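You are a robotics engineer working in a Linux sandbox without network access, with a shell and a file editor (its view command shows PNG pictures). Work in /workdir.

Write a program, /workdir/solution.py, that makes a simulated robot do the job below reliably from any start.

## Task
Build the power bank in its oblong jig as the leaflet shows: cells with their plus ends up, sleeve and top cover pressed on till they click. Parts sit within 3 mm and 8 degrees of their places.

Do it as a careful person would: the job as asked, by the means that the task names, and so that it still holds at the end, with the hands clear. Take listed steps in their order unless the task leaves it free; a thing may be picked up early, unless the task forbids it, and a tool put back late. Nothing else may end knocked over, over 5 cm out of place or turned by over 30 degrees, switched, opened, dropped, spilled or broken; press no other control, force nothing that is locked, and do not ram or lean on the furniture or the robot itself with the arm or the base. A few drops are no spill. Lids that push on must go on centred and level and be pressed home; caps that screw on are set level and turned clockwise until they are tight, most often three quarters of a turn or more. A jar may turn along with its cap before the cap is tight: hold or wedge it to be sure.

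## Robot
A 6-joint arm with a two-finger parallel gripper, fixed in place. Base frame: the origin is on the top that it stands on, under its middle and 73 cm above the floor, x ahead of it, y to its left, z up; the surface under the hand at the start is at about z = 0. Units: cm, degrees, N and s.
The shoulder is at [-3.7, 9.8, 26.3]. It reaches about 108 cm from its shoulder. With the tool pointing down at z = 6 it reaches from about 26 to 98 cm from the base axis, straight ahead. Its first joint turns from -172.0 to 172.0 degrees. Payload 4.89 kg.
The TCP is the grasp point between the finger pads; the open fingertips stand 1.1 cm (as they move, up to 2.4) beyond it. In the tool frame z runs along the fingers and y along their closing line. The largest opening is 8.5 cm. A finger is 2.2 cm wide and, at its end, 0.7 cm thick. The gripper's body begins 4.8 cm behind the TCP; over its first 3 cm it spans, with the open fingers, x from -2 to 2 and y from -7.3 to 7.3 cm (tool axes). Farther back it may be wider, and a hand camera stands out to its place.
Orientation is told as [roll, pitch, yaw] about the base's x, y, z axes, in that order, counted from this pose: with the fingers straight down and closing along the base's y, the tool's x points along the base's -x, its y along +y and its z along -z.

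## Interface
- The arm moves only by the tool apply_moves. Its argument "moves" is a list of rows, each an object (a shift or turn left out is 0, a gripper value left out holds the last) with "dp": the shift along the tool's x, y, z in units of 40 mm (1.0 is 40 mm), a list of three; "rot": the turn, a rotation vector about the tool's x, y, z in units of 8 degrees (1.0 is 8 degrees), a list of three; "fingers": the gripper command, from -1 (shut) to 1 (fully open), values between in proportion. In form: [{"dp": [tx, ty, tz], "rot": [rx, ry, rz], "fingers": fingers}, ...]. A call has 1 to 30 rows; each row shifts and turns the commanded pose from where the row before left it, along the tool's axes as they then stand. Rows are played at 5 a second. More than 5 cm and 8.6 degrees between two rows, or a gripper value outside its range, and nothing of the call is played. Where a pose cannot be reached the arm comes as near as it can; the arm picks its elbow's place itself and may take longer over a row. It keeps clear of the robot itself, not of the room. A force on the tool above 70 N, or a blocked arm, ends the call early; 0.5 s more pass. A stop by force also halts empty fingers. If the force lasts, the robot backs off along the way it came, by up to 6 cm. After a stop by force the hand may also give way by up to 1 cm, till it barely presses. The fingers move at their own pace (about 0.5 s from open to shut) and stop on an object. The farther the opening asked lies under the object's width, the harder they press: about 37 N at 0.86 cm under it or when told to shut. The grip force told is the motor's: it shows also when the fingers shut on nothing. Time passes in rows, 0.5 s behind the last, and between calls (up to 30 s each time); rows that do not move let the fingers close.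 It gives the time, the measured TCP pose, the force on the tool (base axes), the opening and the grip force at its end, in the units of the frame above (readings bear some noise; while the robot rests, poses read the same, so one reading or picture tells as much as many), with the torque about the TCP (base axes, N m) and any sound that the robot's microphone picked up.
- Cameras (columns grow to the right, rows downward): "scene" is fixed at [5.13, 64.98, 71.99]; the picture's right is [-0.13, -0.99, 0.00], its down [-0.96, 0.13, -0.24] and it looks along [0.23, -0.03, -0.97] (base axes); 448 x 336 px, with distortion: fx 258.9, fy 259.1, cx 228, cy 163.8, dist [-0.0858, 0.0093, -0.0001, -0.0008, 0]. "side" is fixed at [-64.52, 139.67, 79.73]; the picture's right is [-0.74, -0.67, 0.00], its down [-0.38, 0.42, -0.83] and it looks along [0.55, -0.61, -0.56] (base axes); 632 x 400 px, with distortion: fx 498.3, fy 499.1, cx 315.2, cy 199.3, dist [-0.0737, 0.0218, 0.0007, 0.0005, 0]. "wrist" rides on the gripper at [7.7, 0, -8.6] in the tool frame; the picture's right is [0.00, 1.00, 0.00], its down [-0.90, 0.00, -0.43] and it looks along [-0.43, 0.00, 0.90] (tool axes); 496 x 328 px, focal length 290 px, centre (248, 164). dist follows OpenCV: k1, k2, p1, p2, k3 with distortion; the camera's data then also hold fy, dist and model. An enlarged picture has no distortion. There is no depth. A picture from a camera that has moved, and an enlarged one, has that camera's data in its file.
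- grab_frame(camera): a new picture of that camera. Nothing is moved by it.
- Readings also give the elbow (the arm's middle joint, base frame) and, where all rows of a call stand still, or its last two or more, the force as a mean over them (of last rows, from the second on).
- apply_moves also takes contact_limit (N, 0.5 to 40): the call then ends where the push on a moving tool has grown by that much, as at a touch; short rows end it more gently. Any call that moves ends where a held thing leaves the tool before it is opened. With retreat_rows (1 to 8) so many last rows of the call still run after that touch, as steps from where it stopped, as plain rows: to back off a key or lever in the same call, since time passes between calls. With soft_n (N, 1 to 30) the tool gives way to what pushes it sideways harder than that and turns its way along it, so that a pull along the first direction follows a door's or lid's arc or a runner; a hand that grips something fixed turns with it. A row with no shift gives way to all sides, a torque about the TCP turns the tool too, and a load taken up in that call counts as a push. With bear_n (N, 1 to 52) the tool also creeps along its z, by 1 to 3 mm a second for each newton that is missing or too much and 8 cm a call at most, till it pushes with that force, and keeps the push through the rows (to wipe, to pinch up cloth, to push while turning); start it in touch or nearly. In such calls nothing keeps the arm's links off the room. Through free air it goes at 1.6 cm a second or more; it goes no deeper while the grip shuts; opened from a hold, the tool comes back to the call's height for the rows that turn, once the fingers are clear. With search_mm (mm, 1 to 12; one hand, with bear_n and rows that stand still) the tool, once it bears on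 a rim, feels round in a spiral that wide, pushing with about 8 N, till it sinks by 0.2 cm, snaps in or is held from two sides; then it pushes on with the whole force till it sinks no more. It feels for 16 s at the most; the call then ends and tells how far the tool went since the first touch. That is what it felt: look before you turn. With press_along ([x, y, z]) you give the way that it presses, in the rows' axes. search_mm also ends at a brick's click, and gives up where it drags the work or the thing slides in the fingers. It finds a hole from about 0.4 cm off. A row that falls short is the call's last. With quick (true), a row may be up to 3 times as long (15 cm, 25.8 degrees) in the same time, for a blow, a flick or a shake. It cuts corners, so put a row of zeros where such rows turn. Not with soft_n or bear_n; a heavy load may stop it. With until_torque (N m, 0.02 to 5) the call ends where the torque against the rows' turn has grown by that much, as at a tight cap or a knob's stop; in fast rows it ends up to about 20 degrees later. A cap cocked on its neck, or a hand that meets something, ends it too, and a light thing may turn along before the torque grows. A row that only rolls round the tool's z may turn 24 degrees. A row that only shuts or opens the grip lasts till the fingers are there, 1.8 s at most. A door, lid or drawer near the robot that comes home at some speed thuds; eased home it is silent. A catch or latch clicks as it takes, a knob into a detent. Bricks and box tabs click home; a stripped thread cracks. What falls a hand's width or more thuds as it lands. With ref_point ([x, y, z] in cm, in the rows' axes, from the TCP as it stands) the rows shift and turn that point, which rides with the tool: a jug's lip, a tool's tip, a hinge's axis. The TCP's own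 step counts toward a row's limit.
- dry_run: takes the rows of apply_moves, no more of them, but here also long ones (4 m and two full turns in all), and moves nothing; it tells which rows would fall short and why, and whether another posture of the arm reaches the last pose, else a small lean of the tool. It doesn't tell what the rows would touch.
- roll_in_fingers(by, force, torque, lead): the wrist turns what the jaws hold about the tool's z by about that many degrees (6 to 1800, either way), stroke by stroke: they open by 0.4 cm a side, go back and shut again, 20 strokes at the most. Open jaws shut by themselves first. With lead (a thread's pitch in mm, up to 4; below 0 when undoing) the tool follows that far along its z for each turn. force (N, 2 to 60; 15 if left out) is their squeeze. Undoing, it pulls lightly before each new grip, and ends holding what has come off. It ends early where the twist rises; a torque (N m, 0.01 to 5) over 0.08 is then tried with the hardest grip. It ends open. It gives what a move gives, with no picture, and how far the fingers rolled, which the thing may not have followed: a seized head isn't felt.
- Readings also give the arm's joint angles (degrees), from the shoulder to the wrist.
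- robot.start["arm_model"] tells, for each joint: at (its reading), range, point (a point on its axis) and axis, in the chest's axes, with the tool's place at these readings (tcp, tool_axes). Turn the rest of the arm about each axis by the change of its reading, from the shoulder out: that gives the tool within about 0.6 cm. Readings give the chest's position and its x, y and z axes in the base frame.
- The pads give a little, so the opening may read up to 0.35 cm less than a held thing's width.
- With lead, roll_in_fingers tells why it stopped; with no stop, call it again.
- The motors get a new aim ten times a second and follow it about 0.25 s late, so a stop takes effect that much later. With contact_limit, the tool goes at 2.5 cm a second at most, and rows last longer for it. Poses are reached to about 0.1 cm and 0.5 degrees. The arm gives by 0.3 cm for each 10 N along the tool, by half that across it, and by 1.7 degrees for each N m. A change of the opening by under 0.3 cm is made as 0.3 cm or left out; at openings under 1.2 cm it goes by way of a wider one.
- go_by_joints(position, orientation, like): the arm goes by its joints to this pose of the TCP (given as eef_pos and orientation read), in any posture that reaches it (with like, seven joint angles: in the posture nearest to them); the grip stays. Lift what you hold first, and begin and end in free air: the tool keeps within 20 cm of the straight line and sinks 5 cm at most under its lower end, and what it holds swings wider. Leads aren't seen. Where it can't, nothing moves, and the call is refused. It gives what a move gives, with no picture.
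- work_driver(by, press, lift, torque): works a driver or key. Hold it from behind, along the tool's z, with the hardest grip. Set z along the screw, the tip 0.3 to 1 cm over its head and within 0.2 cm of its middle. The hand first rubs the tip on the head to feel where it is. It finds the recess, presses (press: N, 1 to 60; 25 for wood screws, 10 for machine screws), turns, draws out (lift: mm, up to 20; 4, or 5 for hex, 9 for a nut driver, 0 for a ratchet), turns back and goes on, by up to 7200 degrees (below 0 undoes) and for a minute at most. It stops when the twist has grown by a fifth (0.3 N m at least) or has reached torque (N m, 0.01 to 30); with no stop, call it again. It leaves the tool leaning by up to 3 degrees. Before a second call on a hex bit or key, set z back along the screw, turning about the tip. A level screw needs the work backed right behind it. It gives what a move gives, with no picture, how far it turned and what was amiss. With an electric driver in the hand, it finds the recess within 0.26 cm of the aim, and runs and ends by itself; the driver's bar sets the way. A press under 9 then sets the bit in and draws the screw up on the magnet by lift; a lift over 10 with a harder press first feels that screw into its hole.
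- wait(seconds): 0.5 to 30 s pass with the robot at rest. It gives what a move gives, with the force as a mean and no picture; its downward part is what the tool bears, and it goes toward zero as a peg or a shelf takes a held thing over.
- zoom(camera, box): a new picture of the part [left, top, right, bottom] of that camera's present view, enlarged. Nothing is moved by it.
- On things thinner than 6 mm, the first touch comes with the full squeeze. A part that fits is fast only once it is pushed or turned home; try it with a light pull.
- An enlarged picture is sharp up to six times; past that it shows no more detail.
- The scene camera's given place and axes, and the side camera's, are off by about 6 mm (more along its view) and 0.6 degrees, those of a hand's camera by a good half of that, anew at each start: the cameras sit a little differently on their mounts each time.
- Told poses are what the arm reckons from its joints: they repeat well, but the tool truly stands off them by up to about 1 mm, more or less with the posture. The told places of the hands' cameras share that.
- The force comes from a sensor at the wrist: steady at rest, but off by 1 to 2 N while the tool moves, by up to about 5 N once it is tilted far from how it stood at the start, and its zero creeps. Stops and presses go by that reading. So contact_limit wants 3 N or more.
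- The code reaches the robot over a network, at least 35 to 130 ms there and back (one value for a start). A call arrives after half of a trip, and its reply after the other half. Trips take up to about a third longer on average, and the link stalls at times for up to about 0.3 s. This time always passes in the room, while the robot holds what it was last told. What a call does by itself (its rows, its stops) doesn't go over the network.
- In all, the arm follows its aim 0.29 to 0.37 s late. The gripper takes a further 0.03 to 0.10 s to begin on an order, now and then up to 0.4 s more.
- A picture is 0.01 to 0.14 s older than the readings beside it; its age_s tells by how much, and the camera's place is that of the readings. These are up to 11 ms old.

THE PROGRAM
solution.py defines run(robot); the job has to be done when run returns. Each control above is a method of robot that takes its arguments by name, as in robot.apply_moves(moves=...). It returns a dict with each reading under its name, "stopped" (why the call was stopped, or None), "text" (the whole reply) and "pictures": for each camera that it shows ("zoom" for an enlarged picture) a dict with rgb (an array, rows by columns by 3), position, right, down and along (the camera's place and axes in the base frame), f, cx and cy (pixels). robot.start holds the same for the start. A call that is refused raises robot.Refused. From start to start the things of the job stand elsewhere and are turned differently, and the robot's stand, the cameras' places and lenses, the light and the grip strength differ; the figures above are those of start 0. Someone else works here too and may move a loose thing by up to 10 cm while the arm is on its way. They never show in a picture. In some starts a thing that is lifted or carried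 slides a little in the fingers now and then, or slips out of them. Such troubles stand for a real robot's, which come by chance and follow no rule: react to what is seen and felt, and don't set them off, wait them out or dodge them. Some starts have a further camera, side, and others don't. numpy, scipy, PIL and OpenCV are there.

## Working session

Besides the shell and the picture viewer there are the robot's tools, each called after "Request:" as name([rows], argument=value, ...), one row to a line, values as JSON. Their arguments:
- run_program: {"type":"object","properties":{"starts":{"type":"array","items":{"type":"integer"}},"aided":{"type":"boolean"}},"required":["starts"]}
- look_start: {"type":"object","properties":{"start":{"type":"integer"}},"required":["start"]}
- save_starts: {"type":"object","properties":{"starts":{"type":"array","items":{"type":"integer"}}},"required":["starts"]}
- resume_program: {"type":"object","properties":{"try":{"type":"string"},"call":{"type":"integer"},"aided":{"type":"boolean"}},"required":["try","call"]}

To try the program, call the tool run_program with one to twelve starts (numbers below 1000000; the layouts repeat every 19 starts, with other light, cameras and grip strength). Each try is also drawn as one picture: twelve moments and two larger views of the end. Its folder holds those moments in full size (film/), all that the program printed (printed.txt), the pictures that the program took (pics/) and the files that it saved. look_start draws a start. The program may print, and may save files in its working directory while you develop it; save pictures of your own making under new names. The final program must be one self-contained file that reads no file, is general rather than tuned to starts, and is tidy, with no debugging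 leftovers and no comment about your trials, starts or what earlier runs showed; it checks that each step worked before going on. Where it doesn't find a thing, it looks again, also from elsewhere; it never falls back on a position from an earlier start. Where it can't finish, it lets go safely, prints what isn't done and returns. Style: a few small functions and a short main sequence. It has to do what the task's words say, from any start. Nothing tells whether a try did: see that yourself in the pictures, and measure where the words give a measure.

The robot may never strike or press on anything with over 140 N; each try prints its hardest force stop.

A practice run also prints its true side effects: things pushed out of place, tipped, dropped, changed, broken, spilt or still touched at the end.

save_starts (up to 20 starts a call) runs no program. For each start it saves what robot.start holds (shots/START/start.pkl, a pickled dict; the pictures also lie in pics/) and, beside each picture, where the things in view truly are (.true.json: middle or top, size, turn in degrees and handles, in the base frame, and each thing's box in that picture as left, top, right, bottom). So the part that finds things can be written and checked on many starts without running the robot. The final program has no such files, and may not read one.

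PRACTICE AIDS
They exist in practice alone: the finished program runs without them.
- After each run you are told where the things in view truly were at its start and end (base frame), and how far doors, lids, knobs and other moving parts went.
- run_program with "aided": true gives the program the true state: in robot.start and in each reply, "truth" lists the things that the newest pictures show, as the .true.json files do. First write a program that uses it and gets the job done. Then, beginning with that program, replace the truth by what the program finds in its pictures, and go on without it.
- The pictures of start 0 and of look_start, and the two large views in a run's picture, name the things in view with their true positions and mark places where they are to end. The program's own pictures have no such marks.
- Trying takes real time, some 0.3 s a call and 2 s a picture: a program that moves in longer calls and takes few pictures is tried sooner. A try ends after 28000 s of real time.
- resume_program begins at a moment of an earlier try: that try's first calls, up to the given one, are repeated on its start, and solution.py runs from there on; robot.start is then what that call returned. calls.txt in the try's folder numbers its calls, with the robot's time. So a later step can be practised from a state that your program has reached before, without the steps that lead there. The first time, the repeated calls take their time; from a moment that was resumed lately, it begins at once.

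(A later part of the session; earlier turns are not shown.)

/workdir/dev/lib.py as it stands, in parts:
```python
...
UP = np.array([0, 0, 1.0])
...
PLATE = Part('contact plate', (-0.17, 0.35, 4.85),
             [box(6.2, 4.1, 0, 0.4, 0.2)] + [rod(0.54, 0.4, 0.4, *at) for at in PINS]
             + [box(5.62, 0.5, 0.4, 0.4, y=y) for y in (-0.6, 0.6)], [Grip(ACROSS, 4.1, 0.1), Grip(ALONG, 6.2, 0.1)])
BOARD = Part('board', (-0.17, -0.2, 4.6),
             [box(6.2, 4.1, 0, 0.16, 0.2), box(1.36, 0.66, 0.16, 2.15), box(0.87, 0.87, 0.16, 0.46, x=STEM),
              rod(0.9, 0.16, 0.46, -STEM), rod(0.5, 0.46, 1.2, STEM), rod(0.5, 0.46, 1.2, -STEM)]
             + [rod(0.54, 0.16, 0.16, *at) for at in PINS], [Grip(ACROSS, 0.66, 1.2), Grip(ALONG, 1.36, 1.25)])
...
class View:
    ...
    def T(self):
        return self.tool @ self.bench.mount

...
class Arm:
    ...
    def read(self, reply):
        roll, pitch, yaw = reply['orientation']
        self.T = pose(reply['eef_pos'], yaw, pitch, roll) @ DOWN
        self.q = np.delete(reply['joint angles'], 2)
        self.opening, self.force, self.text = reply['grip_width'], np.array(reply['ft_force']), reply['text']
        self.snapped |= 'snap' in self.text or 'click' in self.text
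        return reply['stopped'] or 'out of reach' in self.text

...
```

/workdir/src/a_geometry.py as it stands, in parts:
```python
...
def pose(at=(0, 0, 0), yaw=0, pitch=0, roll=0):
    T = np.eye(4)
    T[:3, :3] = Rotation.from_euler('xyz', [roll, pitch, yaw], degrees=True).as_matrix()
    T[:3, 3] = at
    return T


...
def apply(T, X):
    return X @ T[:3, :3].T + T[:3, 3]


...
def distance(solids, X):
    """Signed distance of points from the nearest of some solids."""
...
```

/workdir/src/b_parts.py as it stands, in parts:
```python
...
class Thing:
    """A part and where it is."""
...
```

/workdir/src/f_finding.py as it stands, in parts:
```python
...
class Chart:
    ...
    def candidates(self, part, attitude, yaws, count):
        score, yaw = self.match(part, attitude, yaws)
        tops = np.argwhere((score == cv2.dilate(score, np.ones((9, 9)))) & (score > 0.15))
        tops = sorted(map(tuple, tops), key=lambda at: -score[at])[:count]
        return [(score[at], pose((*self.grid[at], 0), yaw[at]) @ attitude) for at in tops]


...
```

```bash
cd /workdir && cat src/e_*.py src/f_*.py
```

```text
# ------------------------------------------------------------------ moving over the bench and looking at it

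class Room:
    """The points that the arm has to keep clear of."""

    def __init__(self, points):
        self.points = np.r_[points, [[0, 0, -99]]]
        self.tree = cKDTree(self.points)

    def gap(self, T, opening, load=None):
        """How far the arm at a tool pose keeps from everything; load is a held part and its pose in the tool."""
        q = joints(T)
        if q is None:
            return -9
        line = links(q)[1]
        spine = np.linspace(line[:-1], line[1:], 8).reshape(-1, 3)
        near = apply(inv(T), self.points[self.tree.query_ball_point(apply(T, -3 * UP), 18)])
        gaps = [self.tree.query(spine)[0].min() - 7, spine[:, 2].min() - 7, apply(T, BODY)[:, 2].min() - 0.5,
                distance(hand(opening), near).min(initial=9)]
        if load:
            gaps.append(distance(load.part.solids, apply(inv(load.T), near)).min(initial=9))
        return min(gaps)


class Bench:
    """What is known of the bench. The pose of a held thing is kept in the tool frame."""

    def __init__(self, robot):
        self.robot, self.arm, self.mount = robot, Arm(robot), CAMERA
        self.lens = robot.start['pictures']['wrist']
        self.stack, self.loose, self.held = [], [], None
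        self.furniture, self.spots, self.doubted, self.botched = np.zeros((0, 3)), [], [], []

    def room(self, without=None, over=0):
        """All things but one, and the furniture that is over some height."""
        things = [t.points() for t in self.stack + self.loose if t is not without]
        return Room(np.concatenate([self.furniture[self.furniture[:, 2] > over]] + things))

    def screens(self, thing):
        return [(t.part.solids, t.T) for t in self.stack + self.loose
                if t is not thing and norm(t.middle() - thing.middle()) < 14]

    def travel(self, goal):
        """Goes to a tool pose, as high over the bench as the things on the way ask."""
        arm, room = self.arm, self.room()
        ends = [(T[:2, 3], room.gap(T, arm.opening, self.held)) for T in (arm.T, goal)]
        hanging = np.r_[skin(fingers(arm.opening)), self.held.points() if self.held else BODY]

        def free(T):
            needed = min(2.5, *(gap + 0.25 * norm(T[:2, 3] - at) for at, gap in ends)) - 0.2
            floor = min(8, *(apply(end, hanging)[:, 2].min() + norm((T - end)[:2, 3]) for end in (arm.T, goal)))
            return apply(T, hanging)[:, 2].min() > floor - 0.5 and room.gap(T, arm.opening, self.held) > needed

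        for height in (0, 11, 14, 18, 24, 32, 42, 52):
            stops = [arm.q, above(arm.T, height), above(goal, height), joints(goal)]
            if all(q is not None for q in stops):
                way = [links(q)[0] for q in sweep(stops)]
                if all(map(free, way[1:])):
                    if not arm.play(way + [goal]):
                        raise Trouble('the arm was stopped on its way')
                    return
        raise Trouble('there is no free way')

    def snap(self, target, size):
        """An enlarged picture of a point and so much round it."""
        X = apply(inv(self.arm.T @ self.mount), target)
        f, whole = self.lens['f'], np.array(self.lens['rgb'].shape[1::-1])
        half = whole / 2 * np.clip(f * size / X[2] / whole[1], 1 / 6, 1)
        centre = np.clip(X[:2] / X[2] * f + whole / 2, half, whole - half)
        return View(self.zoom(np.r_[centre - half, centre + half]), self)

    def zoom(self, frame):
        return self.robot.zoom(camera='wrist', box=[int(round(side)) for side in frame])['pictures']['zoom']

    def overview(self, T):
        """Goes to a pose and takes the camera's whole view, pieced together at twice the size."""
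        self.travel(T)
        self.arm.rest()
        whole = self.robot.grab_frame(camera='wrist')['pictures']['wrist']
        height, width = whole['rgb'].shape[:2]
        rgb = cv2.resize(whole['rgb'], None, fx=2, fy=2).astype(np.float32)
        for x, y in itertools.product((0, width), (0, height)):
            tile, region = self.zoom(np.array([x, y, x + width, y + height]) / 2)['rgb'], rgb[y:y + height, x:x + width]
            tile = tile.astype(np.float32) + 25
            region[:] = tile * cv2.GaussianBlur(region + 25, (0, 0), 6) / cv2.GaussianBlur(tile, (0, 0), 6) - 25
        return View({**whole, 'rgb': rgb, **{key: 2 * whole[key] for key in ('f', 'cx', 'cy')}}, self)

    def view(self, T, target, size):
        self.travel(T)
        self.arm.rest()
        return self.snap(target, size)

    def two_views(self, thing):
        """Pictures of a thing from two sides."""
        room, views, target = self.room(), [], thing.middle()
        screens, options = self.screens(thing), []
        for bearing, slant, way in itertools.product(range(0, 360, 30), (28, 45), (24, 32)):
            T = vantage(target, bearing, slant, way)
            if room.gap(T, self.arm.opening) > 2:
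                eye = (T @ CAMERA)[:3, 3]
                covered = [hidden(solids, apply(inv(P), thing.points()[::5]), apply(inv(P), eye)) for solids, P in screens]
                options.append((bearing, T, slant + 2 * way + 300 * np.any(covered, axis=0).mean()))
        taken = None
        for _ in range(2):
            if not options:
                raise Trouble(f'the {thing.part.name} cannot be seen from close by')
            taken, T, _ = min(options, key=lambda o: o[2] + 0.3 * abs(joints(o[1]) - self.arm.q).max()
                              + (0 if taken is None else 100 * abs(np.cos(np.radians(o[0] - taken)))))
            views.append(self.view(T, target, thing.size + 1))
        return views

    def locate(self, thing):
        """Looks at a thing from close by and corrects its pose. Tells whether it is there."""
        views = self.two_views(thing)
        seen = refine(self, thing, views, (0.2, 0.2, 0.2, 2, 2, 2))
        if seen:
            right_way_round(thing, views)
        return seen


def refine(bench, thing, views, spread):
    """Fits a thing to some views; it counts as lying level unless they show otherwise. Tells whether it is seen."""
    solids, screens, axes = thing.part.solids, bench.screens(thing), pose(thing.middle())
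    T, support = fit(solids, views, thing.T, spread, screens, axes)
    level = pose(apply(T, thing.centre)) @ squared(T) @ pose(-thing.centre)
    if norm(between(level, T)[3:]) < 25 / thing.size:
        T, support = fit(solids, views, level, (0.05, 0.05, 0.05, 0, 0, 0.5), screens, axes)
    note('refine', thing.part, views, thing.T, T, support, screens)
    if support > 0.55:
        thing.T = T
    return support > 0.55


def vantage(target, bearing, slant, way):
    """The tool pose from which the camera sees a point, clear of the fingers, from so far away."""
    sight = pose(CAMERA[:3, 3], pitch=-17) @ pose(way * UP)
    return pose(target, bearing, -slant) @ DOWN @ inv(sight)


def calibrate(bench, jig):
    """Finds how the camera sits on the hand, and where the jig is, from views all round the jig."""
    screws = np.array([[s.x, s.y, s.high] for s in JIG.solids[3:]])
    room, sightings, facing = bench.room(), [], heading(jig.T[:2, 3] - SHOULDER[:2])
    for turn, slant, way, aside in ((-130, 15, 28, 0), (-90, 45, 30, 9), (-45, 5, 36, -12), (0, 50, 26, 0), (0, 20, 42, 16),
                                    (45, 10, 26, -7), (90, 40, 36, -12), (130, 20, 30, 9)):
        T = vantage(jig.middle(), facing + turn, slant, way) @ pose((0, aside, 0))
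        if room.gap(T, OPEN) > 2:
            view = bench.view(T, jig.middle(), 16)
            seen, support = fit(JIG.solids, [view], jig.T, (0.4, 0.4, 0.3, 0.5, 0.5, 1.5), bench.screens(jig))
            note('calib', JIG, [view], jig.T, seen, support, bench.screens(jig))
            if support > 0.6:
                sightings.append((view, view.project(apply(seen, screws))))
    if len(sightings) < 4:
        raise Trouble('the jig cannot be seen well enough')

    def misses(d):
        X = apply(jig.T @ pose(d[6:9], d[9]), screws)
        return np.concatenate([(v.project(X, v.tool @ CAMERA @ twist(d[:6])) - uv).ravel() * 30 / v.f for v, uv in sightings]
                              + [0.02 * d[:6], 0.5 * X[:1, 2] - 0.55])

    result = least_squares(misses, np.zeros(10), loss='soft_l1', f_scale=0.02)
    d = result.x
    bench.mount, jig.T = CAMERA @ twist(d[:6]), jig.T @ pose(d[6:9], d[9])
    log('calib', d, show(jig.T), 'rms mm', result.fun.std() * 10, len(sightings))


# ------------------------------------------------------------------ finding things

class Chart:
    """The edges that some views show, laid out on level planes round a point."""

    def __init__(self, views, centre, reach, step):
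        self.views, self.step, self.layers = [(view, view.clear()) for view in views], step, {}
        self.grid = np.moveaxis(np.mgrid[-reach:reach:step, -reach:reach:step], 0, 2) + centre[:2]

    def layer(self, z):
        """The edge at each place, as the two parts of a complex number with twice its angle."""
        if z not in self.layers:
            X, total, count = np.dstack([self.grid, np.full(self.grid.shape[:2], z)]), 0, 0.3
            for view, clear in self.views:
                uv = view.project(X).astype(np.float32)
                image, valid = view.sample(uv), cv2.remap(clear, uv, None, cv2.INTER_NEAREST)
                edge = ((cv2.Sobel(image, -1, 1, 0) - 1j * cv2.Sobel(image, -1, 0, 1)) ** 2).sum(2)
                total, count = total + valid * edge / (abs(edge) + 0.3), count + valid
            self.layers[z] = [np.pad(part / count, 60).astype(np.float32) for part in (total.real, total.imag)]
        return self.layers[z]

    def match(self, part, attitude, yaws):
        """For each place how well the part's edges fit there, and at which yaw they fit best."""
        eye = apply(inv(attitude), 1000 * UP)
        X, D = edges(part.solids, eye, 0.6)
        keep = ~hidden(part.solids, X, eye) & (abs(D @ attitude[2, :3]) < 0.5)
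        X, D = apply(attitude, X[keep]), D[keep] @ attitude[:3, :3].T
        size, best, best_yaw = len(self.grid), -1, 0
        for yaw in yaws:
            turn, score = np.exp(1j * np.radians(yaw)), np.zeros((size, size), np.float32)
            for at, edge, z in zip(X @ [1, 1j, 0] * turn / self.step, (D @ [1, 1j, 0] * turn) ** 2 / len(X), X[:, 2]):
                row, column = 60 + round(at.real), 60 + round(at.imag)
                for plane, weight in zip(self.layer(round(z * 5) / 5), (edge.real, edge.imag)):
                    cv2.scaleAdd(plane[row:row + size, column:column + size], weight, score, score)
            best, best_yaw = np.maximum(best, score), np.where(score > best, yaw, best_yaw)
        return best, best_yaw

    def candidates(self, part, attitude, yaws, count):
        score, yaw = self.match(part, attitude, yaws)
        tops = np.argwhere((score == cv2.dilate(score, np.ones((9, 9)))) & (score > 0.15))
        tops = sorted(map(tuple, tops), key=lambda at: -score[at])[:count]
        return [(score[at], pose((*self.grid[at], 0), yaw[at]) @ attitude) for at in tops]


def likeness(thing, views):
    """How near the colour on top of a thing is to that of its part, from 0 to 1."""
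    solids, middle = thing.part.solids, thing.middle()
    X = thing.skin[~hidden(solids, thing.skin + 0.05 * thing.T[2, :3], thing.centre + 1000 * thing.T[2, :3])]
    X = apply(thing.T, X[distance(solids, X + 0.05 * thing.T[2, :3]) > 0.03])
    tints = [view.tints(middle + (X - middle) * [0.8, 0.8, 1], []) for view in views]
    tints = [np.median(t, axis=0) for t in tints if len(t) > 0.9 * len(X)]
    return np.exp(-norm((np.median(tints, axis=0) - thing.part.tint) / [0.5, 0.5, 0.9]) ** 2) if tints else 0


def find_jig(bench):
    """Rises and looks all round for the jig, from one place after another."""
    bench.arm.grip(0)
    high = above(bench.arm.T, 46)
    bench.travel(links(high)[0])
    for swing, turn in itertools.product((0, -12, 12), (0, -55, -110, -165, 55, 110)):
        view = bench.overview(links(np.r_[high[0] + swing, high[1:5], turn])[0])
        for score, guess in Chart([view], view.T[:3, 3], 75, 0.3).candidates(JIG, np.eye(4), range(0, 180, 5), 2):
            log('scan', swing, turn, score, show(guess))
            if score > 0.3:
                close = bench.snap(guess[:3, 3], 18)
                T, support = fit(JIG.solids, [close], guess, (0.5, 0.5, 0.5, 0, 0, 3))
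                note('jig', JIG, [close], guess, T, support)
                if support > 0.65:
                    return Thing(JIG, T)
    raise Trouble('the jig is not to be seen')


def survey(bench, aside=0):
    """Pairs of views in all directions from high over the jig or beside it: steep ones, and flat ones between."""
    centre = apply(bench.stack[0].T, np.array([aside, 0, 0]))
    facing, pairs = heading(centre - SHOULDER), []
    bench.arm.grip(0)
    for turn, lean in zip(range(-135, 136, 45), itertools.cycle((9, 35))):
        T = pose(centre + 68 * UP, facing + turn, -lean) @ DOWN @ pose(HAND * UP)
        pairs.append([bench.overview(links(above(T @ pose((0, y, 0)), 0))[0]) for y in (-4, 4)])
    DEV['surveys'].append([[pack(v) for v in pair] for pair in pairs])  # dev
    return pairs


def relief(pair):
    """The points on edges that two views from side by side both show."""
    left, right = pair
    base = right.T[:3, 3] - left.T[:3, 3]
    down = np.cross(left.T[:3, 2], base)
    axes = np.array([u / norm(u) for u in (base, down, np.cross(base, down))])
    row, column = np.mgrid[:left.rgb.shape[0], -200:left.rgb.shape[1]]
    rays = np.dstack([column - left.centre[0], row - left.centre[1], np.full(row.shape, left.f)]) @ axes
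    uvs = [view.project(view.T[:3, 3] + rays).astype(np.float32) for view in pair]
    images = [np.clip((view.sample(uv) - 3.2) * 100, 0, 255).astype(np.uint8) for view, uv in zip(pair, uvs)]
    matcher = cv2.StereoSGBM_create(16, 192, 5, 400, 2400, 1, 31, 15, 150, 1, cv2.STEREO_SGBM_MODE_SGBM_3WAY)
    shift = matcher.compute(*images) / 16
    there = np.dstack([column + 200 - shift, row]).astype(np.float32)
    uvs[1] = cv2.remap(uvs[1], there, None, cv2.INTER_LINEAR)
    clear = [cv2.remap(view.clear(), uv, None, cv2.INTER_NEAREST) > 0 for view, uv in zip(pair, uvs)]
    a, b = (cv2.Sobel(view.sample(uv), -1, 1, 0) for view, uv in zip(pair, uvs))
    alike = cv2.blur((2 * a * b).sum(2), (9, 9)) > 0.8 * cv2.blur((a * a + b * b).sum(2), (9, 9))
    sure = (shift > 16) & clear[0] & clear[1] & alike & (abs(a).max(2) > 0.25)
    X = left.T[:3, 3] + rays[sure] * (norm(base) / shift[sure])[:, None]
    return X - np.median(np.r_[0, X[abs(X[:, 2]) < 0.7, 2]]) * UP


def map_furniture(bench, pairs):
    """Notes what stands on the bench beside the known things, as columns of points."""
    X = np.concatenate([relief(pair) for pair in pairs])
    X = X[(X[:, 2] > 0.65) & (norm(X[:, :2] - bench.stack[0].T[:2, 3], axis=1) < 70)]
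    X = X[(X[:, 2] < 14) | (norm(X[:, :2] - SHOULDER[:2], axis=1) > 28)]
    cubes, counts = np.unique(np.rint(X / [0.6, 0.6, 0.4]), axis=0, return_counts=True)
    X = cubes[counts > 2] * [0.6, 0.6, 0.4]
    X = X[cKDTree(X).query_ball_point(X, 1.2 + X[:, 2] / 6, return_length=True) > 3 + X[:, 2]]
    for thing in bench.stack + bench.loose:
        X = X[distance(thing.part.solids, apply(inv(thing.T), X)) > 1.3]
    X = np.r_[X, bench.furniture[bench.furniture[:, 2] > 13]]
    X = X[np.argsort(-X[:, 2])]
    X = X[np.unique(X[:, :2], axis=0, return_index=True)[1]]
    bench.furniture = np.concatenate([X[X[:, 2] > down] - down * UP for down in np.arange(0, 60, 1.5)])


def attitudes(part):
    """The ways in which a part may lie, each with the yaws that look different."""
    thing = Thing(part, np.eye(4))
    yield np.eye(4), [0] if part in ROUND else range(0, 180, 5)
    if part is PLATE:
        yield pose(UP), range(0, 180, 5)
    if part is SLEEVE:
        yield thing.resting(pose(roll=90)), range(0, 180, 5)


def take_stock(bench, pairs):
    """Finds the parts that are not yet built in, and the furniture."""
    views = [view for pair in pairs[::2] for view in pair]
    chart, found = Chart(views, bench.stack[0].T[:3, 3], 52, 0.2), []
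    wanted = [step.part for step in LEAFLET[len(bench.stack) - 1:]]
    for part in {part.name: part for part in wanted}.values():
        for attitude, yaws in attitudes(part):
            for score, T in chart.candidates(part, attitude, yaws, 12):
                thing = Thing(part, T)
                doubts = sum(t.part is part and norm(t.middle() - thing.middle()) < 1.5 for t in bench.doubted)
                found.append((score * likeness(thing, views) * 0.7 ** doubts, thing))
    bench.loose = []
    for score, thing in sorted(found, key=lambda entry: -entry[0]):
        apart = all(norm((thing.middle() - t.middle())[:2]) > 1.5 for t in bench.stack + bench.loose)
        DEV['stock'].append((score, thing.part.name, thing.T, apart, thing.part in wanted))  # dev
        if score > 0.2 and thing.part in wanted and apart:
            wanted.remove(thing.part)
            bench.loose.append(thing)
            log('  found', thing.part.name, score, show(thing.T))
    for thing in bench.loose:
        refine(bench, thing, views, (0.3, 0.3, 0.3, 5, 5, 3))
    map_furniture(bench, pairs)


def get_to_know(bench):
    """Finds the jig, the parts and the free places between them."""
    jig = find_jig(bench)
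    bench.stack.append(jig)
    pairs = survey(bench)
    map_furniture(bench, pairs)
    calibrate(bench, jig)
    take_stock(bench, pairs)
    tall = apply(inv(jig.T), bench.furniture[bench.furniture[:, 2] > 14])
    if not len(tall):
        raise Trouble('the leaflet is not to be seen')
    if np.median(tall[:, 1]) < 0:
        jig.T = jig.T @ pose(yaw=180)
    corners = np.concatenate([jig.points()] + [thing.middle()[None] for thing in bench.loose])
    sides = ConvexHull(corners[:, :2]).equations
    grid = apply(jig.T, np.mgrid[-40:41:2, -24:25:2, 0:1].reshape(3, -1).T) * [1, 1, 0]
    bench.spots = [at for at in grid if (sides @ [*at[:2], 1]).max() < -1 and 40 < norm((at - SHOULDER)[:2]) < 85]
```

```bash
cd /workdir && cat src/g_*.py src/h_*.py dev/devlog.py tools/build.py tools/sv.py tools/fits.py tmp/t10.py
```

```text
# ------------------------------------------------------------------ handling

Grasp = namedtuple('Grasp', 'width T cost')
LEEWAY = 0.9
LEANS = range(-60, 61, 10)


def grasps(thing, leans):
    """Ways to grip a thing as it lies, with the tool's pose in the thing's own frame."""
    floor = thing.points()[:, 2].min() + 0.08
    for rank, grip in enumerate(thing.part.grips):
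        for yaw, over, lean in itertools.product(grip.yaws, (0, 90, 180, 270), leans):
            frame = pose(grip.height * UP, yaw, over)
            if over % 180:
                frame = pose(max(grip.height, 1.45) * UP, yaw, over) @ pose(-0.3 * UP)
            if (thing.T @ frame)[2, 2] > 0.93:
                slack = (thing.T @ frame)[2, 3] - floor
                aside = np.sign(lean) * np.clip(1.1 - slack / (abs(np.sin(np.radians(lean))) + 1e-6), 0, 1.1)
                T = frame @ pose(pitch=lean) @ DOWN @ pose((aside, 0, -tip(grip.width)))
                yield Grasp(grip.width, T, 0.5 * rank + abs(lean) / 20 + 4 * abs((thing.T @ frame)[2, 1]))


def ease(room, T, width):
    """The cost of bringing the open hand to a pose along its fingers; infinite where it is not free."""
    gap = 1.5
    for back in (0, 2, 4.5):
        gap = min(gap, room.gap(T @ pose(-back * UP), min(OPEN, width + LEEWAY)))
        if gap < 0.04:
            return np.inf
    return abs(joints(T)[5]) / 400 - gap


def plan(bench, thing, goals, leans, over):
    """The easiest grasp that can take a thing to one of some poses, with that pose, or None."""
    room, picks = bench.room(thing, over), []
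    for grasp in grasps(thing, leans):
        T = thing.T @ grasp.T
        botches = sum(norm(between(T, tried) / [1, 1, 1, 15, 15, 15]) < 1 for tried in bench.botched)
        picks.append((grasp.cost + 2 * botches + ease(room, T, grasp.width), grasp))
    best, least = None, np.inf
    for cost, grasp in sorted(picks, key=lambda entry: entry[0]):
        for extra, goal in goals:
            if cost + extra - 1.3 < least:
                total = cost + extra + ease(room, goal @ grasp.T, grasp.width)
                if total < least:
                    best, least = (grasp, goal), total
    return best


def pick(bench, thing, grasp):
    """Grips a thing, after a last look at it, and lifts it."""
    arm = bench.arm
    log('pick', thing.part.name, show(thing.T @ grasp.T @ DOWN), grasp.width)
    arm.grip(grasp.width + LEEWAY)
    bench.travel(thing.T @ grasp.T @ pose(-4.5 * UP))
    arm.settle(thing.T @ grasp.T @ pose(-3.5 * UP))
    view = bench.snap(thing.middle(), thing.size)
    T, support = fit(thing.part.solids, [view], thing.T, (0.1, 0.1, 0, 0, 0, 1), bench.screens(thing), pose(thing.middle()))
    note('pre', thing.part, [view], thing.T, T, support, bench.screens(thing))
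    if support < 0.5 or norm(between(thing.T, T)[:3]) > 0.3:
        raise Trouble(f'the {thing.part.name} is no longer where it was')
    bench.botched.append(thing.T @ grasp.T)
    if not arm.line(thing.T @ grasp.T, contact_limit=6):
        raise Trouble(f'the fingers met something on their way to the {thing.part.name}')
    arm.grip(0)
    log('  grip', arm.opening, grasp.width, arm.force)
    if abs(arm.opening - grasp.width) > 0.3:
        raise Trouble(f'the {thing.part.name} is not between the fingers')
    bench.botched.pop()
    bench.loose.remove(thing)
    bench.held, thing.T = thing, inv(arm.T) @ thing.T
    if not arm.line(raised(arm.aim, 2)):
        raise Trouble(f'the {thing.part.name} did not come up')


def check_hold(bench):
    """Sees how the held thing sits in the fingers. Tells how far it has slid."""
    arm, thing = bench.arm, bench.held
    arm.rest()
    view, guess = bench.snap(apply(arm.T, thing.middle()), thing.size + 1), arm.T @ thing.T
    fits = [fit(thing.part.solids, [view], guess, spread, axes=arm.T)
            for spread in ((0.1, 0.05, 0.1, 0.5, 1.5, 0.5), (0.25, 0.05, 0.3, 0.5, 5, 0.5), (0.5, 0.05, 0.6, 0.5, 12, 1))]
    T, support = fits[np.argmax([support - 0.04 * k for k, (_, support) in enumerate(fits)])]
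    note('hand', thing.part, [view], guess, T, support)
    log('  in hand', between(arm.T, T @ inv(thing.T)), [s for _, s in fits], arm.opening)
    if support < 0.5:
        raise Trouble(f'the {thing.part.name} has slid in the fingers')
    thing.T = inv(arm.T) @ T


def let_go(bench):
    """Opens the hand and draws it back."""
    arm, thing = bench.arm, bench.held
    arm.grip(arm.opening + LEEWAY)
    if thing:
        thing.T, bench.held = arm.T @ thing.T, None
        bench.loose.append(thing)
    back = arm.aim @ pose(-4.5 * UP)
    for _ in range(3):
        if arm.line(back):
            break


def lower(bench, goal, height, force):
    """Brings the held thing over a pose and lowers it until it touches. Tells how far short it has stopped."""
    arm, thing = bench.arm, bench.held
    bench.travel(raised(goal, height + 1.5) @ inv(thing.T))
    check_hold(bench)
    arm.settle(raised(goal, height) @ inv(thing.T))
    arm.line(raised(goal, -0.5 if force else 0) @ inv(thing.T), step=0.3, contact_limit=force or 6)
    log('  PUT', thing.part.name, between(goal, arm.T @ thing.T), arm.force, arm.snapped)
    return (arm.T @ thing.T)[2, 3] - goal[2, 3]


def press(bench):
    """Pushes the held thing down until it clicks."""
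    arm = bench.arm
    arm.rest()
    start = arm.force[2]
    for _ in range(25):
        if arm.snapped or arm.force[2] - start > 40 or not arm.play([raised(arm.aim, -0.15)]):
            break
        log('  press', (arm.T @ bench.held.T)[2, 3], arm.force, arm.snapped)
    arm.line(raised(arm.aim, arm.T[2, 3] - arm.aim[2, 3]))
    return arm.snapped


def free_places(bench, thing, attitude):
    """Poses on the free spots of the bench for a thing in some attitude, each with a cost."""
    tree, T = bench.room(thing).tree, thing.resting(attitude)
    radius, spots = norm(apply(T, thing.skin)[:, :2], axis=1).max(), []
    for at in bench.spots:
        gap = tree.query(at + UP)[0] - radius
        if gap > 0.8 and norm((at - bench.stack[0].middle())[:2]) > 13:
            spots.append((norm(at - thing.middle()) / 50 - min(gap, 8) / 4, at))
    spots.sort(key=lambda spot: spot[0])
    return [(cost, pose(at, yaw) @ T) for cost, at in spots[:24:2] for yaw in range(0, 360, 30)]


def rearrange(bench, thing, over):
    """Moves a thing to a free spot, upright if that can be done in one go. Tells whether there is a way."""
    for attitude in (np.eye(4), squared(thing.T)):
        found = plan(bench, thing, free_places(bench, thing, attitude), LEANS, over)
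        if found:
            log('rearrange', thing.part.name, show(found[1]), show(found[1] @ found[0].T @ DOWN))
            pick(bench, thing, found[0])
            lower(bench, found[1], 1, 4)
            let_go(bench)
            return True
    return False


# ------------------------------------------------------------------ the job

def seat(bench, step):
    """The pose in which a step's part is to end."""
    jig, base = bench.stack[0], next(thing for thing in bench.stack if thing.part is step.base)
    yaw = heading(base.T[:3, 0]) + 180 * (base.T[:3, 0] @ jig.T[:3, 0] < 0)
    return pose((*base.T[:2, 3], jig.T[2, 3] + step.z), yaw) @ pose((step.x, step.y, 0))


def seats(bench, step):
    """Poses in which the part may be let go, with their costs. Between its neighbours a cell slides home by itself."""
    drops = (0, 1.25) if step.part is CELL else (0,)
    return [(drop, raised(seat(bench, step), drop) @ pose(yaw=yaw)) for drop in drops for yaw in step.yaws]


def fetch(bench, step):
    """Takes up a step's part, first moving it or its neighbours if need be. Gives the pose to bring it to."""
    goals = seats(bench, step)
    for _ in range(5):
        things = [thing for thing in bench.loose if thing.part is step.part]
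        if not things:
            raise Trouble(f'the {step.part.name} is not to be seen')
        things.sort(key=lambda thing: norm(thing.middle() - bench.stack[0].middle()))
        thing = next((thing for thing in things if plan(bench, thing, goals, (0,), 0)), things[0])
        if not bench.locate(thing):
            bench.doubted.append(thing)
            raise Trouble(f'the {step.part.name} is no longer where it was')
        for over in (0, 2):
            found = plan(bench, thing, goals, (0,), over)
            if found:
                pick(bench, thing, found[0])
                return found[1]
            if rearrange(bench, thing, over):
                break
        else:
            raise Trouble(f'the {step.part.name} cannot be gripped')
    raise Trouble(f'the {step.part.name} cannot be brought to its place')


def put_in(bench, step, goal):
    """Lowers the held part into its place, presses it on if it has to click, and lets go."""
    arm, dropping = bench.arm, goal[2, 3] > seat(bench, step)[2, 3] + 0.5
    height = max(thing.points()[:, 2].max() for thing in bench.stack) + 0.5 - goal[2, 3]
    for _ in range(3):
        arm.snapped = False
        short = lower(bench, goal, height, 0 if dropping else 4 if step.part in ROUND else 6)
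        if (short < 0.4 and press(bench)) if step.part in CLICKING else short < 0.3:
            return let_go(bench)
        arm.line(raised(arm.aim, height + 1.5 - short), step=1)
    raise Trouble(f'the {step.part.name} does not go in')


def check_seat(bench, step):
    """Looks whether the part that was let go sits in its place, and counts it to the stack."""
    thing, place = bench.loose[-1], seat(bench, step)
    thing.T = raised(thing.T, place[2, 3] - thing.T[2, 3])
    seen = bench.locate(thing)
    miss = min((between(place @ pose(yaw=yaw), thing.T) for yaw in step.yaws), key=norm)
    log('PLACED', step.part.name, seen, miss, show(inv(bench.stack[0].T) @ thing.T))
    if not seen or norm(miss[:3]) > 0.3 or norm(miss[3:5]) > 6 or abs(miss[5]) > 8:
        raise Trouble(f'the {step.part.name} does not sit in its place')
    bench.stack.append(bench.loose.pop())


def free_hand(bench):
    """Puts down what the hand holds."""
    thing = bench.held
    if thing and bench.arm.opening > 0.3:
        attitude = squared(bench.arm.T @ thing.T)
        room = bench.room()
        goal = min(free_places(bench, thing, attitude), key=lambda o: o[0] + ease(room, o[1] @ inv(thing.T), bench.arm.opening))[1]
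        lower(bench, goal, 1, 4)
    let_go(bench)


def install(bench, step):
    """Builds in one part; after any trouble it looks over the whole bench again."""
    for aside in (0, 12, -12, 0, 18, -18, None):
        try:
            put_in(bench, step, fetch(bench, step))
            return check_seat(bench, step)
        except Trouble as trouble:
            log('TROUBLE', trouble)
            free_hand(bench)
            if aside is None:
                raise
            take_stock(bench, survey(bench, aside))


def run(robot):
    bench = Bench(robot)
    try:
        get_to_know(bench)
        for step in LEAFLET:
            install(bench, step)
        bench.travel(links(above(bench.arm.T, 35))[0])
        print('The power bank is built.')
    except (Trouble, robot.Refused) as trouble:
        missing = [step.part.name for step in LEAFLET[max(0, len(bench.stack) - 1):]]
        print(f'Stopped because {trouble}. Not built in: {", ".join(missing)}.')
    finally:  # dev
        dump()
import pickle, time
DEV = dict(surveys=[], stock=[], n=0, fits=[], robot=None, t0=time.time())
def log(*a):
    print('[%5.0f]' % (time.time() - DEV['t0']), *[np.round(np.asarray(x, float), 2).tolist() if isinstance(x, (np.ndarray, float, np.floating)) else x for x in a], file=open('log.txt', 'a'), flush=True)
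def show(T):
    return np.r_[T[:3, 3], Rotation.from_matrix(T[:3, :3]).as_euler('xyz', degrees=True)[::-1]]
def overlay(view, solids, T, screens=()):
    im = (255 * (view.rgb[:, :, ::-1] / 255.) ** .75).astype(np.uint8).copy()
    X, D = visible_edges(view, solids, T, list(screens))
    if len(X):
        off, w = peaks(probe(view, X, D, lambda d: T @ twist(d), np.zeros(6), 6)[0], 1.2)
        for p, o, ww in zip(view.project(apply(T, X)), off, w):
            cv2.circle(im, tuple(np.rint(p * 16).astype(int).tolist()), 14, (0, 255, 0) if ww > 0 and abs(o) < 1.5 else (0, 0, 255), -1, cv2.LINE_AA, 4)
    return im
def note(tag, part, views, guess, T, support, screens=()):
    DEV['n'] += 1
    log('fit%03d' % DEV['n'], tag, part.name, show(T), 'sup', support, 'd', between(guess, T))
    if views[0].rgb.shape[1] > 600: return
    ims = [overlay(v, part.solids, T, screens) for v in views[:4]]
    ims = [cv2.resize(i, (496, 328)) for i in ims]
    cv2.imwrite('fit%03d_%s_%s.jpg' % (DEV['n'], tag, part.name.split()[-1]), np.hstack(ims), [cv2.IMWRITE_JPEG_QUALITY, 88])
    DEV['fits'].append(dict(n=DEV['n'], tag=tag, part=part.name, guess=guess, T=T, support=support, screens=[([tuple(s) for s in S], P) for S, P in screens],
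                            views=[pack(v) for v in views if v.rgb.shape[1] < 600]))
def pack(v):
    return dict(rgb=np.clip(v.rgb + 0.5, 0, 255).astype(np.uint8), tool=v.tool, T=v.T, f=v.f, centre=v.centre, opening=v.opening, given=v.given)
def dump():
    pickle.dump(DEV['fits'], open('fits.pkl', 'wb'))
    pickle.dump(DEV['surveys'], open('surveys.pkl', 'wb'))


import sys, glob, re
mode = sys.argv[1] if len(sys.argv) > 1 else 'dev'
extra = sys.argv[2:]
files = sorted(glob.glob('/workdir/src/*.py'))
text = ''.join(open(f).read() for f in files)
if mode == 'final':
    text = ''.join(l for l in text.splitlines(True) if not re.match(r'\s*(log|note|dump)\(', l) and not l.rstrip().endswith('# dev'))
    text = text.rstrip() + '\n'
else:
    text += '\n\n' + open('/workdir/dev/devlog.py').read() + ''.join(open(f).read() for f in extra)
open('/workdir/solution.py' if mode != 'lib' else '/workdir/dev/lib.py', 'w').write(text)
print(mode, len(text.splitlines()), 'lines')
import sys,glob,json
sys.path[:0]=['/workdir/tools']
from fits import *
from types import SimpleNamespace as NS
RUNS={int(f.split('start')[1].split('/')[0])%19:f for f in sorted(glob.glob('/workdir/runs/01[67]_*/survey.pkl'))}
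NAMES = {'black bottom cap': CAP, 'yellow cell spacer': LOWER, 'green round cell': CELL, 'orange cell spacer': UPPER, 'blue contact plate': PLATE,
         'green converter board': BOARD, 'red push cap': PUSHER, 'white torch lens': LENS, 'teal case sleeve': SLEEVE, 'black top cover': COVER}
def survey_of(L, calibrated=True):
    d=pickle.load(open(RUNS[L],'rb')); b=NS(mount=d['mount'] if calibrated else CAMERA)
    pairs=[[mkview(v,b) for v in p] for p in d['pairs']]
    vs=[(v,w) for p,q in zip(pairs,d['pairs']) for v,w in zip(p,q)]
    off=np.eye(4); off[:3,:3]=Rotation.from_matrix([v.tool[:3,:3].T@w['tool'][:3,:3] for v,w in vs]).mean().as_matrix(); b.mount=off@b.mount
    T={}
    for s in (L,L+19,L+38):
        for f in glob.glob(f'/workdir/shots/{s}/pics/*.true.json'):
            for t in json.load(open(f))['things']: T[(t['name'],tuple(np.round(t['centre'],0)))]=t
    return pairs,d['jig'],list(T.values())
import sys, pickle, numpy as np, cv2
sys.path[:0]=['/workdir/dev','/workdir/tools']
import lib
from lib import *
from mont import mont
PARTS={p.name:p for p in vars(lib).values() if isinstance(p,Part)}
def scr(L): return [([Solid(*s) for s in S],P) for S,P in L]
def mkview(v, bench=None):
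    from types import SimpleNamespace as NS
    b=bench or NS(mount=inv(v['tool'])@v['T']); b.arm=NS(T=v['tool'],opening=v.get('opening',8.5)); G=v.get('given',v['T'])
    return View(dict(rgb=v['rgb'],f=v['f'],cx=v['centre'][0]+.5,cy=v['centre'][1]+.5,right=G[:3,0],down=G[:3,1],along=G[:3,2],position=G[:3,3]),b)
def load(run):
    F=pickle.load(open(f'/workdir/runs/{run}/fits.pkl','rb'))
    return {f['n']:f for f in F}
def raw(v): return (255*(v['rgb'][:,:,::-1]/255.)**.75).astype(np.uint8)
if __name__=='__main__':
    F=load(sys.argv[1]); ims=[]
    for n in sys.argv[2:]:
        f=F[int(n)]
        for v in f['views']:
            ims+= [raw(v), overlay(mkview(v),PARTS[f['part']].solids,f['T'],scr(f['screens']))]
    mont(ims,'/workdir/tmp/a.png',4,0.9)
import sys,time,os; sys.path[:0]=['/workdir/tools']
from sv import *
cv2.setNumThreads(1); os.chdir('/workdir/tmp')
for L in map(int,sys.argv[1:]):
    pairs,J,tr=survey_of(L); t0=time.time(); lib.DEV['stock'].clear()
    b=Bench.__new__(Bench); b.stack=[Thing(JIG,J)]; b.loose=[]; b.furniture=np.zeros((0,3)); b.doubted=[]; b.botched=[]; b.held=None
    pp=[p for q in pairs for p in (q,q)]
    old=lib.map_furniture; lib.map_furniture=lambda b,p: old(b,p[::2])
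    take_stock(b,pp); lib.map_furniture=old
    S=lib.DEV['stock']; good=[s for s in S if s[3] and s[4]]; extra=[s for s in S if s[3] and not s[4]]
    err=[(round(min(norm(t.middle()-u['centre']) for u in tr if NAMES.get(u['name']) is t.part),2),t.part.name,round(norm(between(squared(t.T),t.T)[3:]))) for t in b.loose]
    print(L,len(b.loose),'weakest',round(good[:15][-1][0],2),good[:15][-1][1],'best false',round(extra[0][0],2),extra[0][1],[e for e in err if e[0]>.22 or e[2]],len(b.furniture),round(time.time()-t0),flush=True)
    pickle.dump(dict(J=J,loose=[(t.part.name,t.T) for t in b.loose],furniture=b.furniture,truth=tr),open(f'/workdir/tmp/stock{L}.pkl','wb'))
```

```bash
cd /workdir && python3 - <<'E'
import re
p='src/f_finding.py'; s=open(p).read()
s=s.replace("    if part is PLATE:\n        yield pose(UP)","    if part in (PLATE, BOARD):\n        yield pose(UP)")
s=s.replace("""                thing = Thing(part, T)
                doubts""","""                thing = Thing(part, T)
                if any(distance(t.part.solids, apply(inv(t.T), T[:3, 3] + UP / 2)) < 0.3 for t in bench.stack):
                    continue
                doubts""")
s=s.replace("chart.candidates(part, attitude, yaws, 12)","chart.candidates(part, attitude, yaws, 20)")
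open(p,'w').write(s)
E
python3 tools/build.py lib; python3 tools/build.py dev; (python3 tmp/t10.py 12 16 > tmp/o1.txt &  python3 tmp/t10.py 9 4 > tmp/o2.txt; wait); cat tmp/o1.txt tmp/o2.txt
```

```text
lib 1096 lines
dev 1096 lines
12 15 weakest 0.35 board best false 0.51 sleeve [(np.float64(0.33), 'cell', 0), (np.float64(0.26), 'contact plate', 0), (np.float64(0.23), 'cell', 0), (np.float64(0.19), 'top cover', 4), (np.float64(0.23), 'cell', 0), (np.float64(0.35), 'yellow spacer', 0), (np.float64(0.3), 'cell', 0), (np.float64(0.38), 'push cap', 0), (np.float64(0.33), 'lens', 0), (np.float64(0.24), 'orange spacer', 0), (np.float64(0.39), 'board', 0)] 15551 39
16 15 weakest 0.32 lens best false 0.4 bottom cap [(np.float64(0.32), 'yellow spacer', 0), (np.float64(84.88), 'lens', 0)] 13836 42
9 15 weakest 0.34 board best false 0.41 bottom cap [(np.float64(0.11), 'board', 17)] 12081 44
4 15 weakest 0.5 board best false 0.49 sleeve [(np.float64(0.17), 'board', 11)] 16566 41
```

Request:
run_program(starts=[0,2])

```text
start 0: the program ran to its end; ended at 1081 s after 670 calls; force stops 0; side effects: none; picture: runs/018_start0/film.png
truly, at the start (base frame, cm): black bottom cap middle [24.3, 56.6, 0.9], turned -168.0 degrees; yellow cell spacer middle [-2.7, 95.9, 1.1], turned -141.0 degrees; green round cell middle [1.3, 87.6, 3.3], turned 132.0 degrees; green round cell middle [22.5, 75.6, 3.3], turned -137.0 degrees; green round cell middle [28.7, 94.7, 3.3], turned -94.0 degrees; green round cell middle [7.1, 81.8, 3.3], turned 154.0 degrees; green round cell middle [16.8, 52.0, 3.3], turned -45.0 degrees; green round cell middle [-2.6, 84.4, 3.3], turned -177.0 degrees; orange cell spacer middle [13.2, 28.9, 1.4], turned 1.0 degrees; blue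 contact plate middle [1.5, 42.0, 1.2], turned -90.0 degrees; green converter board middle [0.7, 74.9, 1.1], turned 145.0 degrees; red push cap middle [9.4, 94.8, 1.0], turned 53.0 degrees; white torch lens middle [28.9, 41.8, 0.9], turned 176.0 degrees; teal case sleeve middle [-4.5, 50.1, 2.7], turned 170.0 degrees; black top cover middle [5.7, 53.2, 0.6], turned 113.0 degrees; yellow current meter middle [28.0, 19.7, 5.6], turned -90.0 degrees
truly, at the end (base frame, cm): black bottom cap middle [14.6, 67.0, 1.9], turned -90.0 degrees; yellow cell spacer middle [14.6, 67.0, 2.5], turned -90.0 degrees; green round cell middle [13.5, 64.8, 4.8], turned 123.0 degrees; green round cell middle [13.5, 67.0, 4.8], turned 153.0 degrees; green round cell middle [15.6, 64.9, 4.8], turned -79.0 degrees; green round cell middle [13.6, 69.1, 4.8], turned -178.0 degrees; green round cell middle [15.6, 67.0, 4.8], turned -114.0 degrees; green round cell middle [15.7, 69.1, 4.8], turned 178.0 degrees; orange cell spacer middle [14.6, 67.0, 8.3], turned 90.0 degrees; blue contact plate middle [14.6, 67.0, 8.5], turned -89.0 degrees; green converter board middle [14.6, 67.0, 9.8], turned -89.0 degrees; red push cap middle [14.6, 64.8, 10.2], turned 45.0 degrees; white torch lens middle [14.6, 69.1, 10.1], turned -153.0 degrees; teal case sleeve middle [14.6, 67.0, 6.3], turned 90.0 degrees; black top cover middle [14.6, 67.0, 10.5], turned 90.0 degrees; leaflet middle [45.5, 69.9, 13.3], turned -80.0 degrees
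The power bank is built.

start 2: the program ran to its end; ended at 1269 s after 885 calls; force stops 0; side effects: none; picture: runs/018_start2/film.png
truly, at the start (base frame, cm): black bottom cap middle [62.4, -5.4, 0.9], turned -161.0 degrees; yellow cell spacer middle [49.5, 3.5, 1.1], turned 17.0 degrees; green round cell middle [67.2, 27.3, 3.3], turned 69.0 degrees; green round cell middle [72.0, 6.5, 3.3], turned -71.0 degrees; green round cell middle [61.8, 1.4, 3.3], turned -86.0 degrees; green round cell middle [69.4, -0.7, 3.3], turned 102.0 degrees; green round cell middle [90.5, 15.3, 3.3], turned 63.0 degrees; green round cell middle [47.2, 20.6, 3.3], turned -63.0 degrees; orange cell spacer middle [83.9, -2.5, 1.4], turned -140.0 degrees; blue contact plate middle [93.3, 4.9, 1.2], turned 18.0 degrees; green converter board middle [84.4, 6.8, 1.1], turned 51.0 degrees; red push cap middle [94.0, 17.5, 1.0], turned 170.0 degrees; white torch lens middle [101.0, 2.0, 0.9], turned 31.0 degrees; teal case sleeve middle [107.4, 18.2, 2.7], turned 68.0 degrees; black top cover middle [94.5, 25.3, 0.6], turned 7.0 degrees; orange back cover middle [32.5, 14.5, 3.4], turned 0.0 degrees
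truly, at the end (base frame, cm): black bottom cap middle [78.0, 14.5, 1.9], turned 0.0 degrees; yellow cell spacer middle [78.0, 14.4, 2.5], turned 0.0 degrees; green round cell middle [75.8, 13.4, 4.8], turned 78.0 degrees; green round cell middle [78.0, 13.3, 4.8], turned -70.0 degrees; green round cell middle [80.1, 13.4, 4.8], turned -93.0 degrees; green round cell middle [75.9, 15.5, 4.8], turned 113.0 degrees; green round cell middle [78.0, 15.5, 4.8], turned 152.0 degrees; green round cell middle [80.1, 15.5, 4.8], turned -67.0 degrees; orange cell spacer middle [78.0, 14.4, 8.3], turned -180.0 degrees; blue contact plate middle [78.0, 14.4, 8.5], turned 180.0 degrees; green converter board middle [78.0, 14.4, 9.8], turned 0.0 degrees; red push cap middle [80.1, 14.5, 10.2], turned 166.0 degrees; white torch lens middle [75.9, 14.5, 10.1], turned 45.0 degrees; teal case sleeve middle [78.0, 14.5, 6.3], turned 0.0 degrees; black top cover middle [78.0, 14.5, 10.5], turned 0.0 degrees; leaflet middle [76.3, 42.8, 13.3], turned -1.0 degrees
The power bank is built.
```

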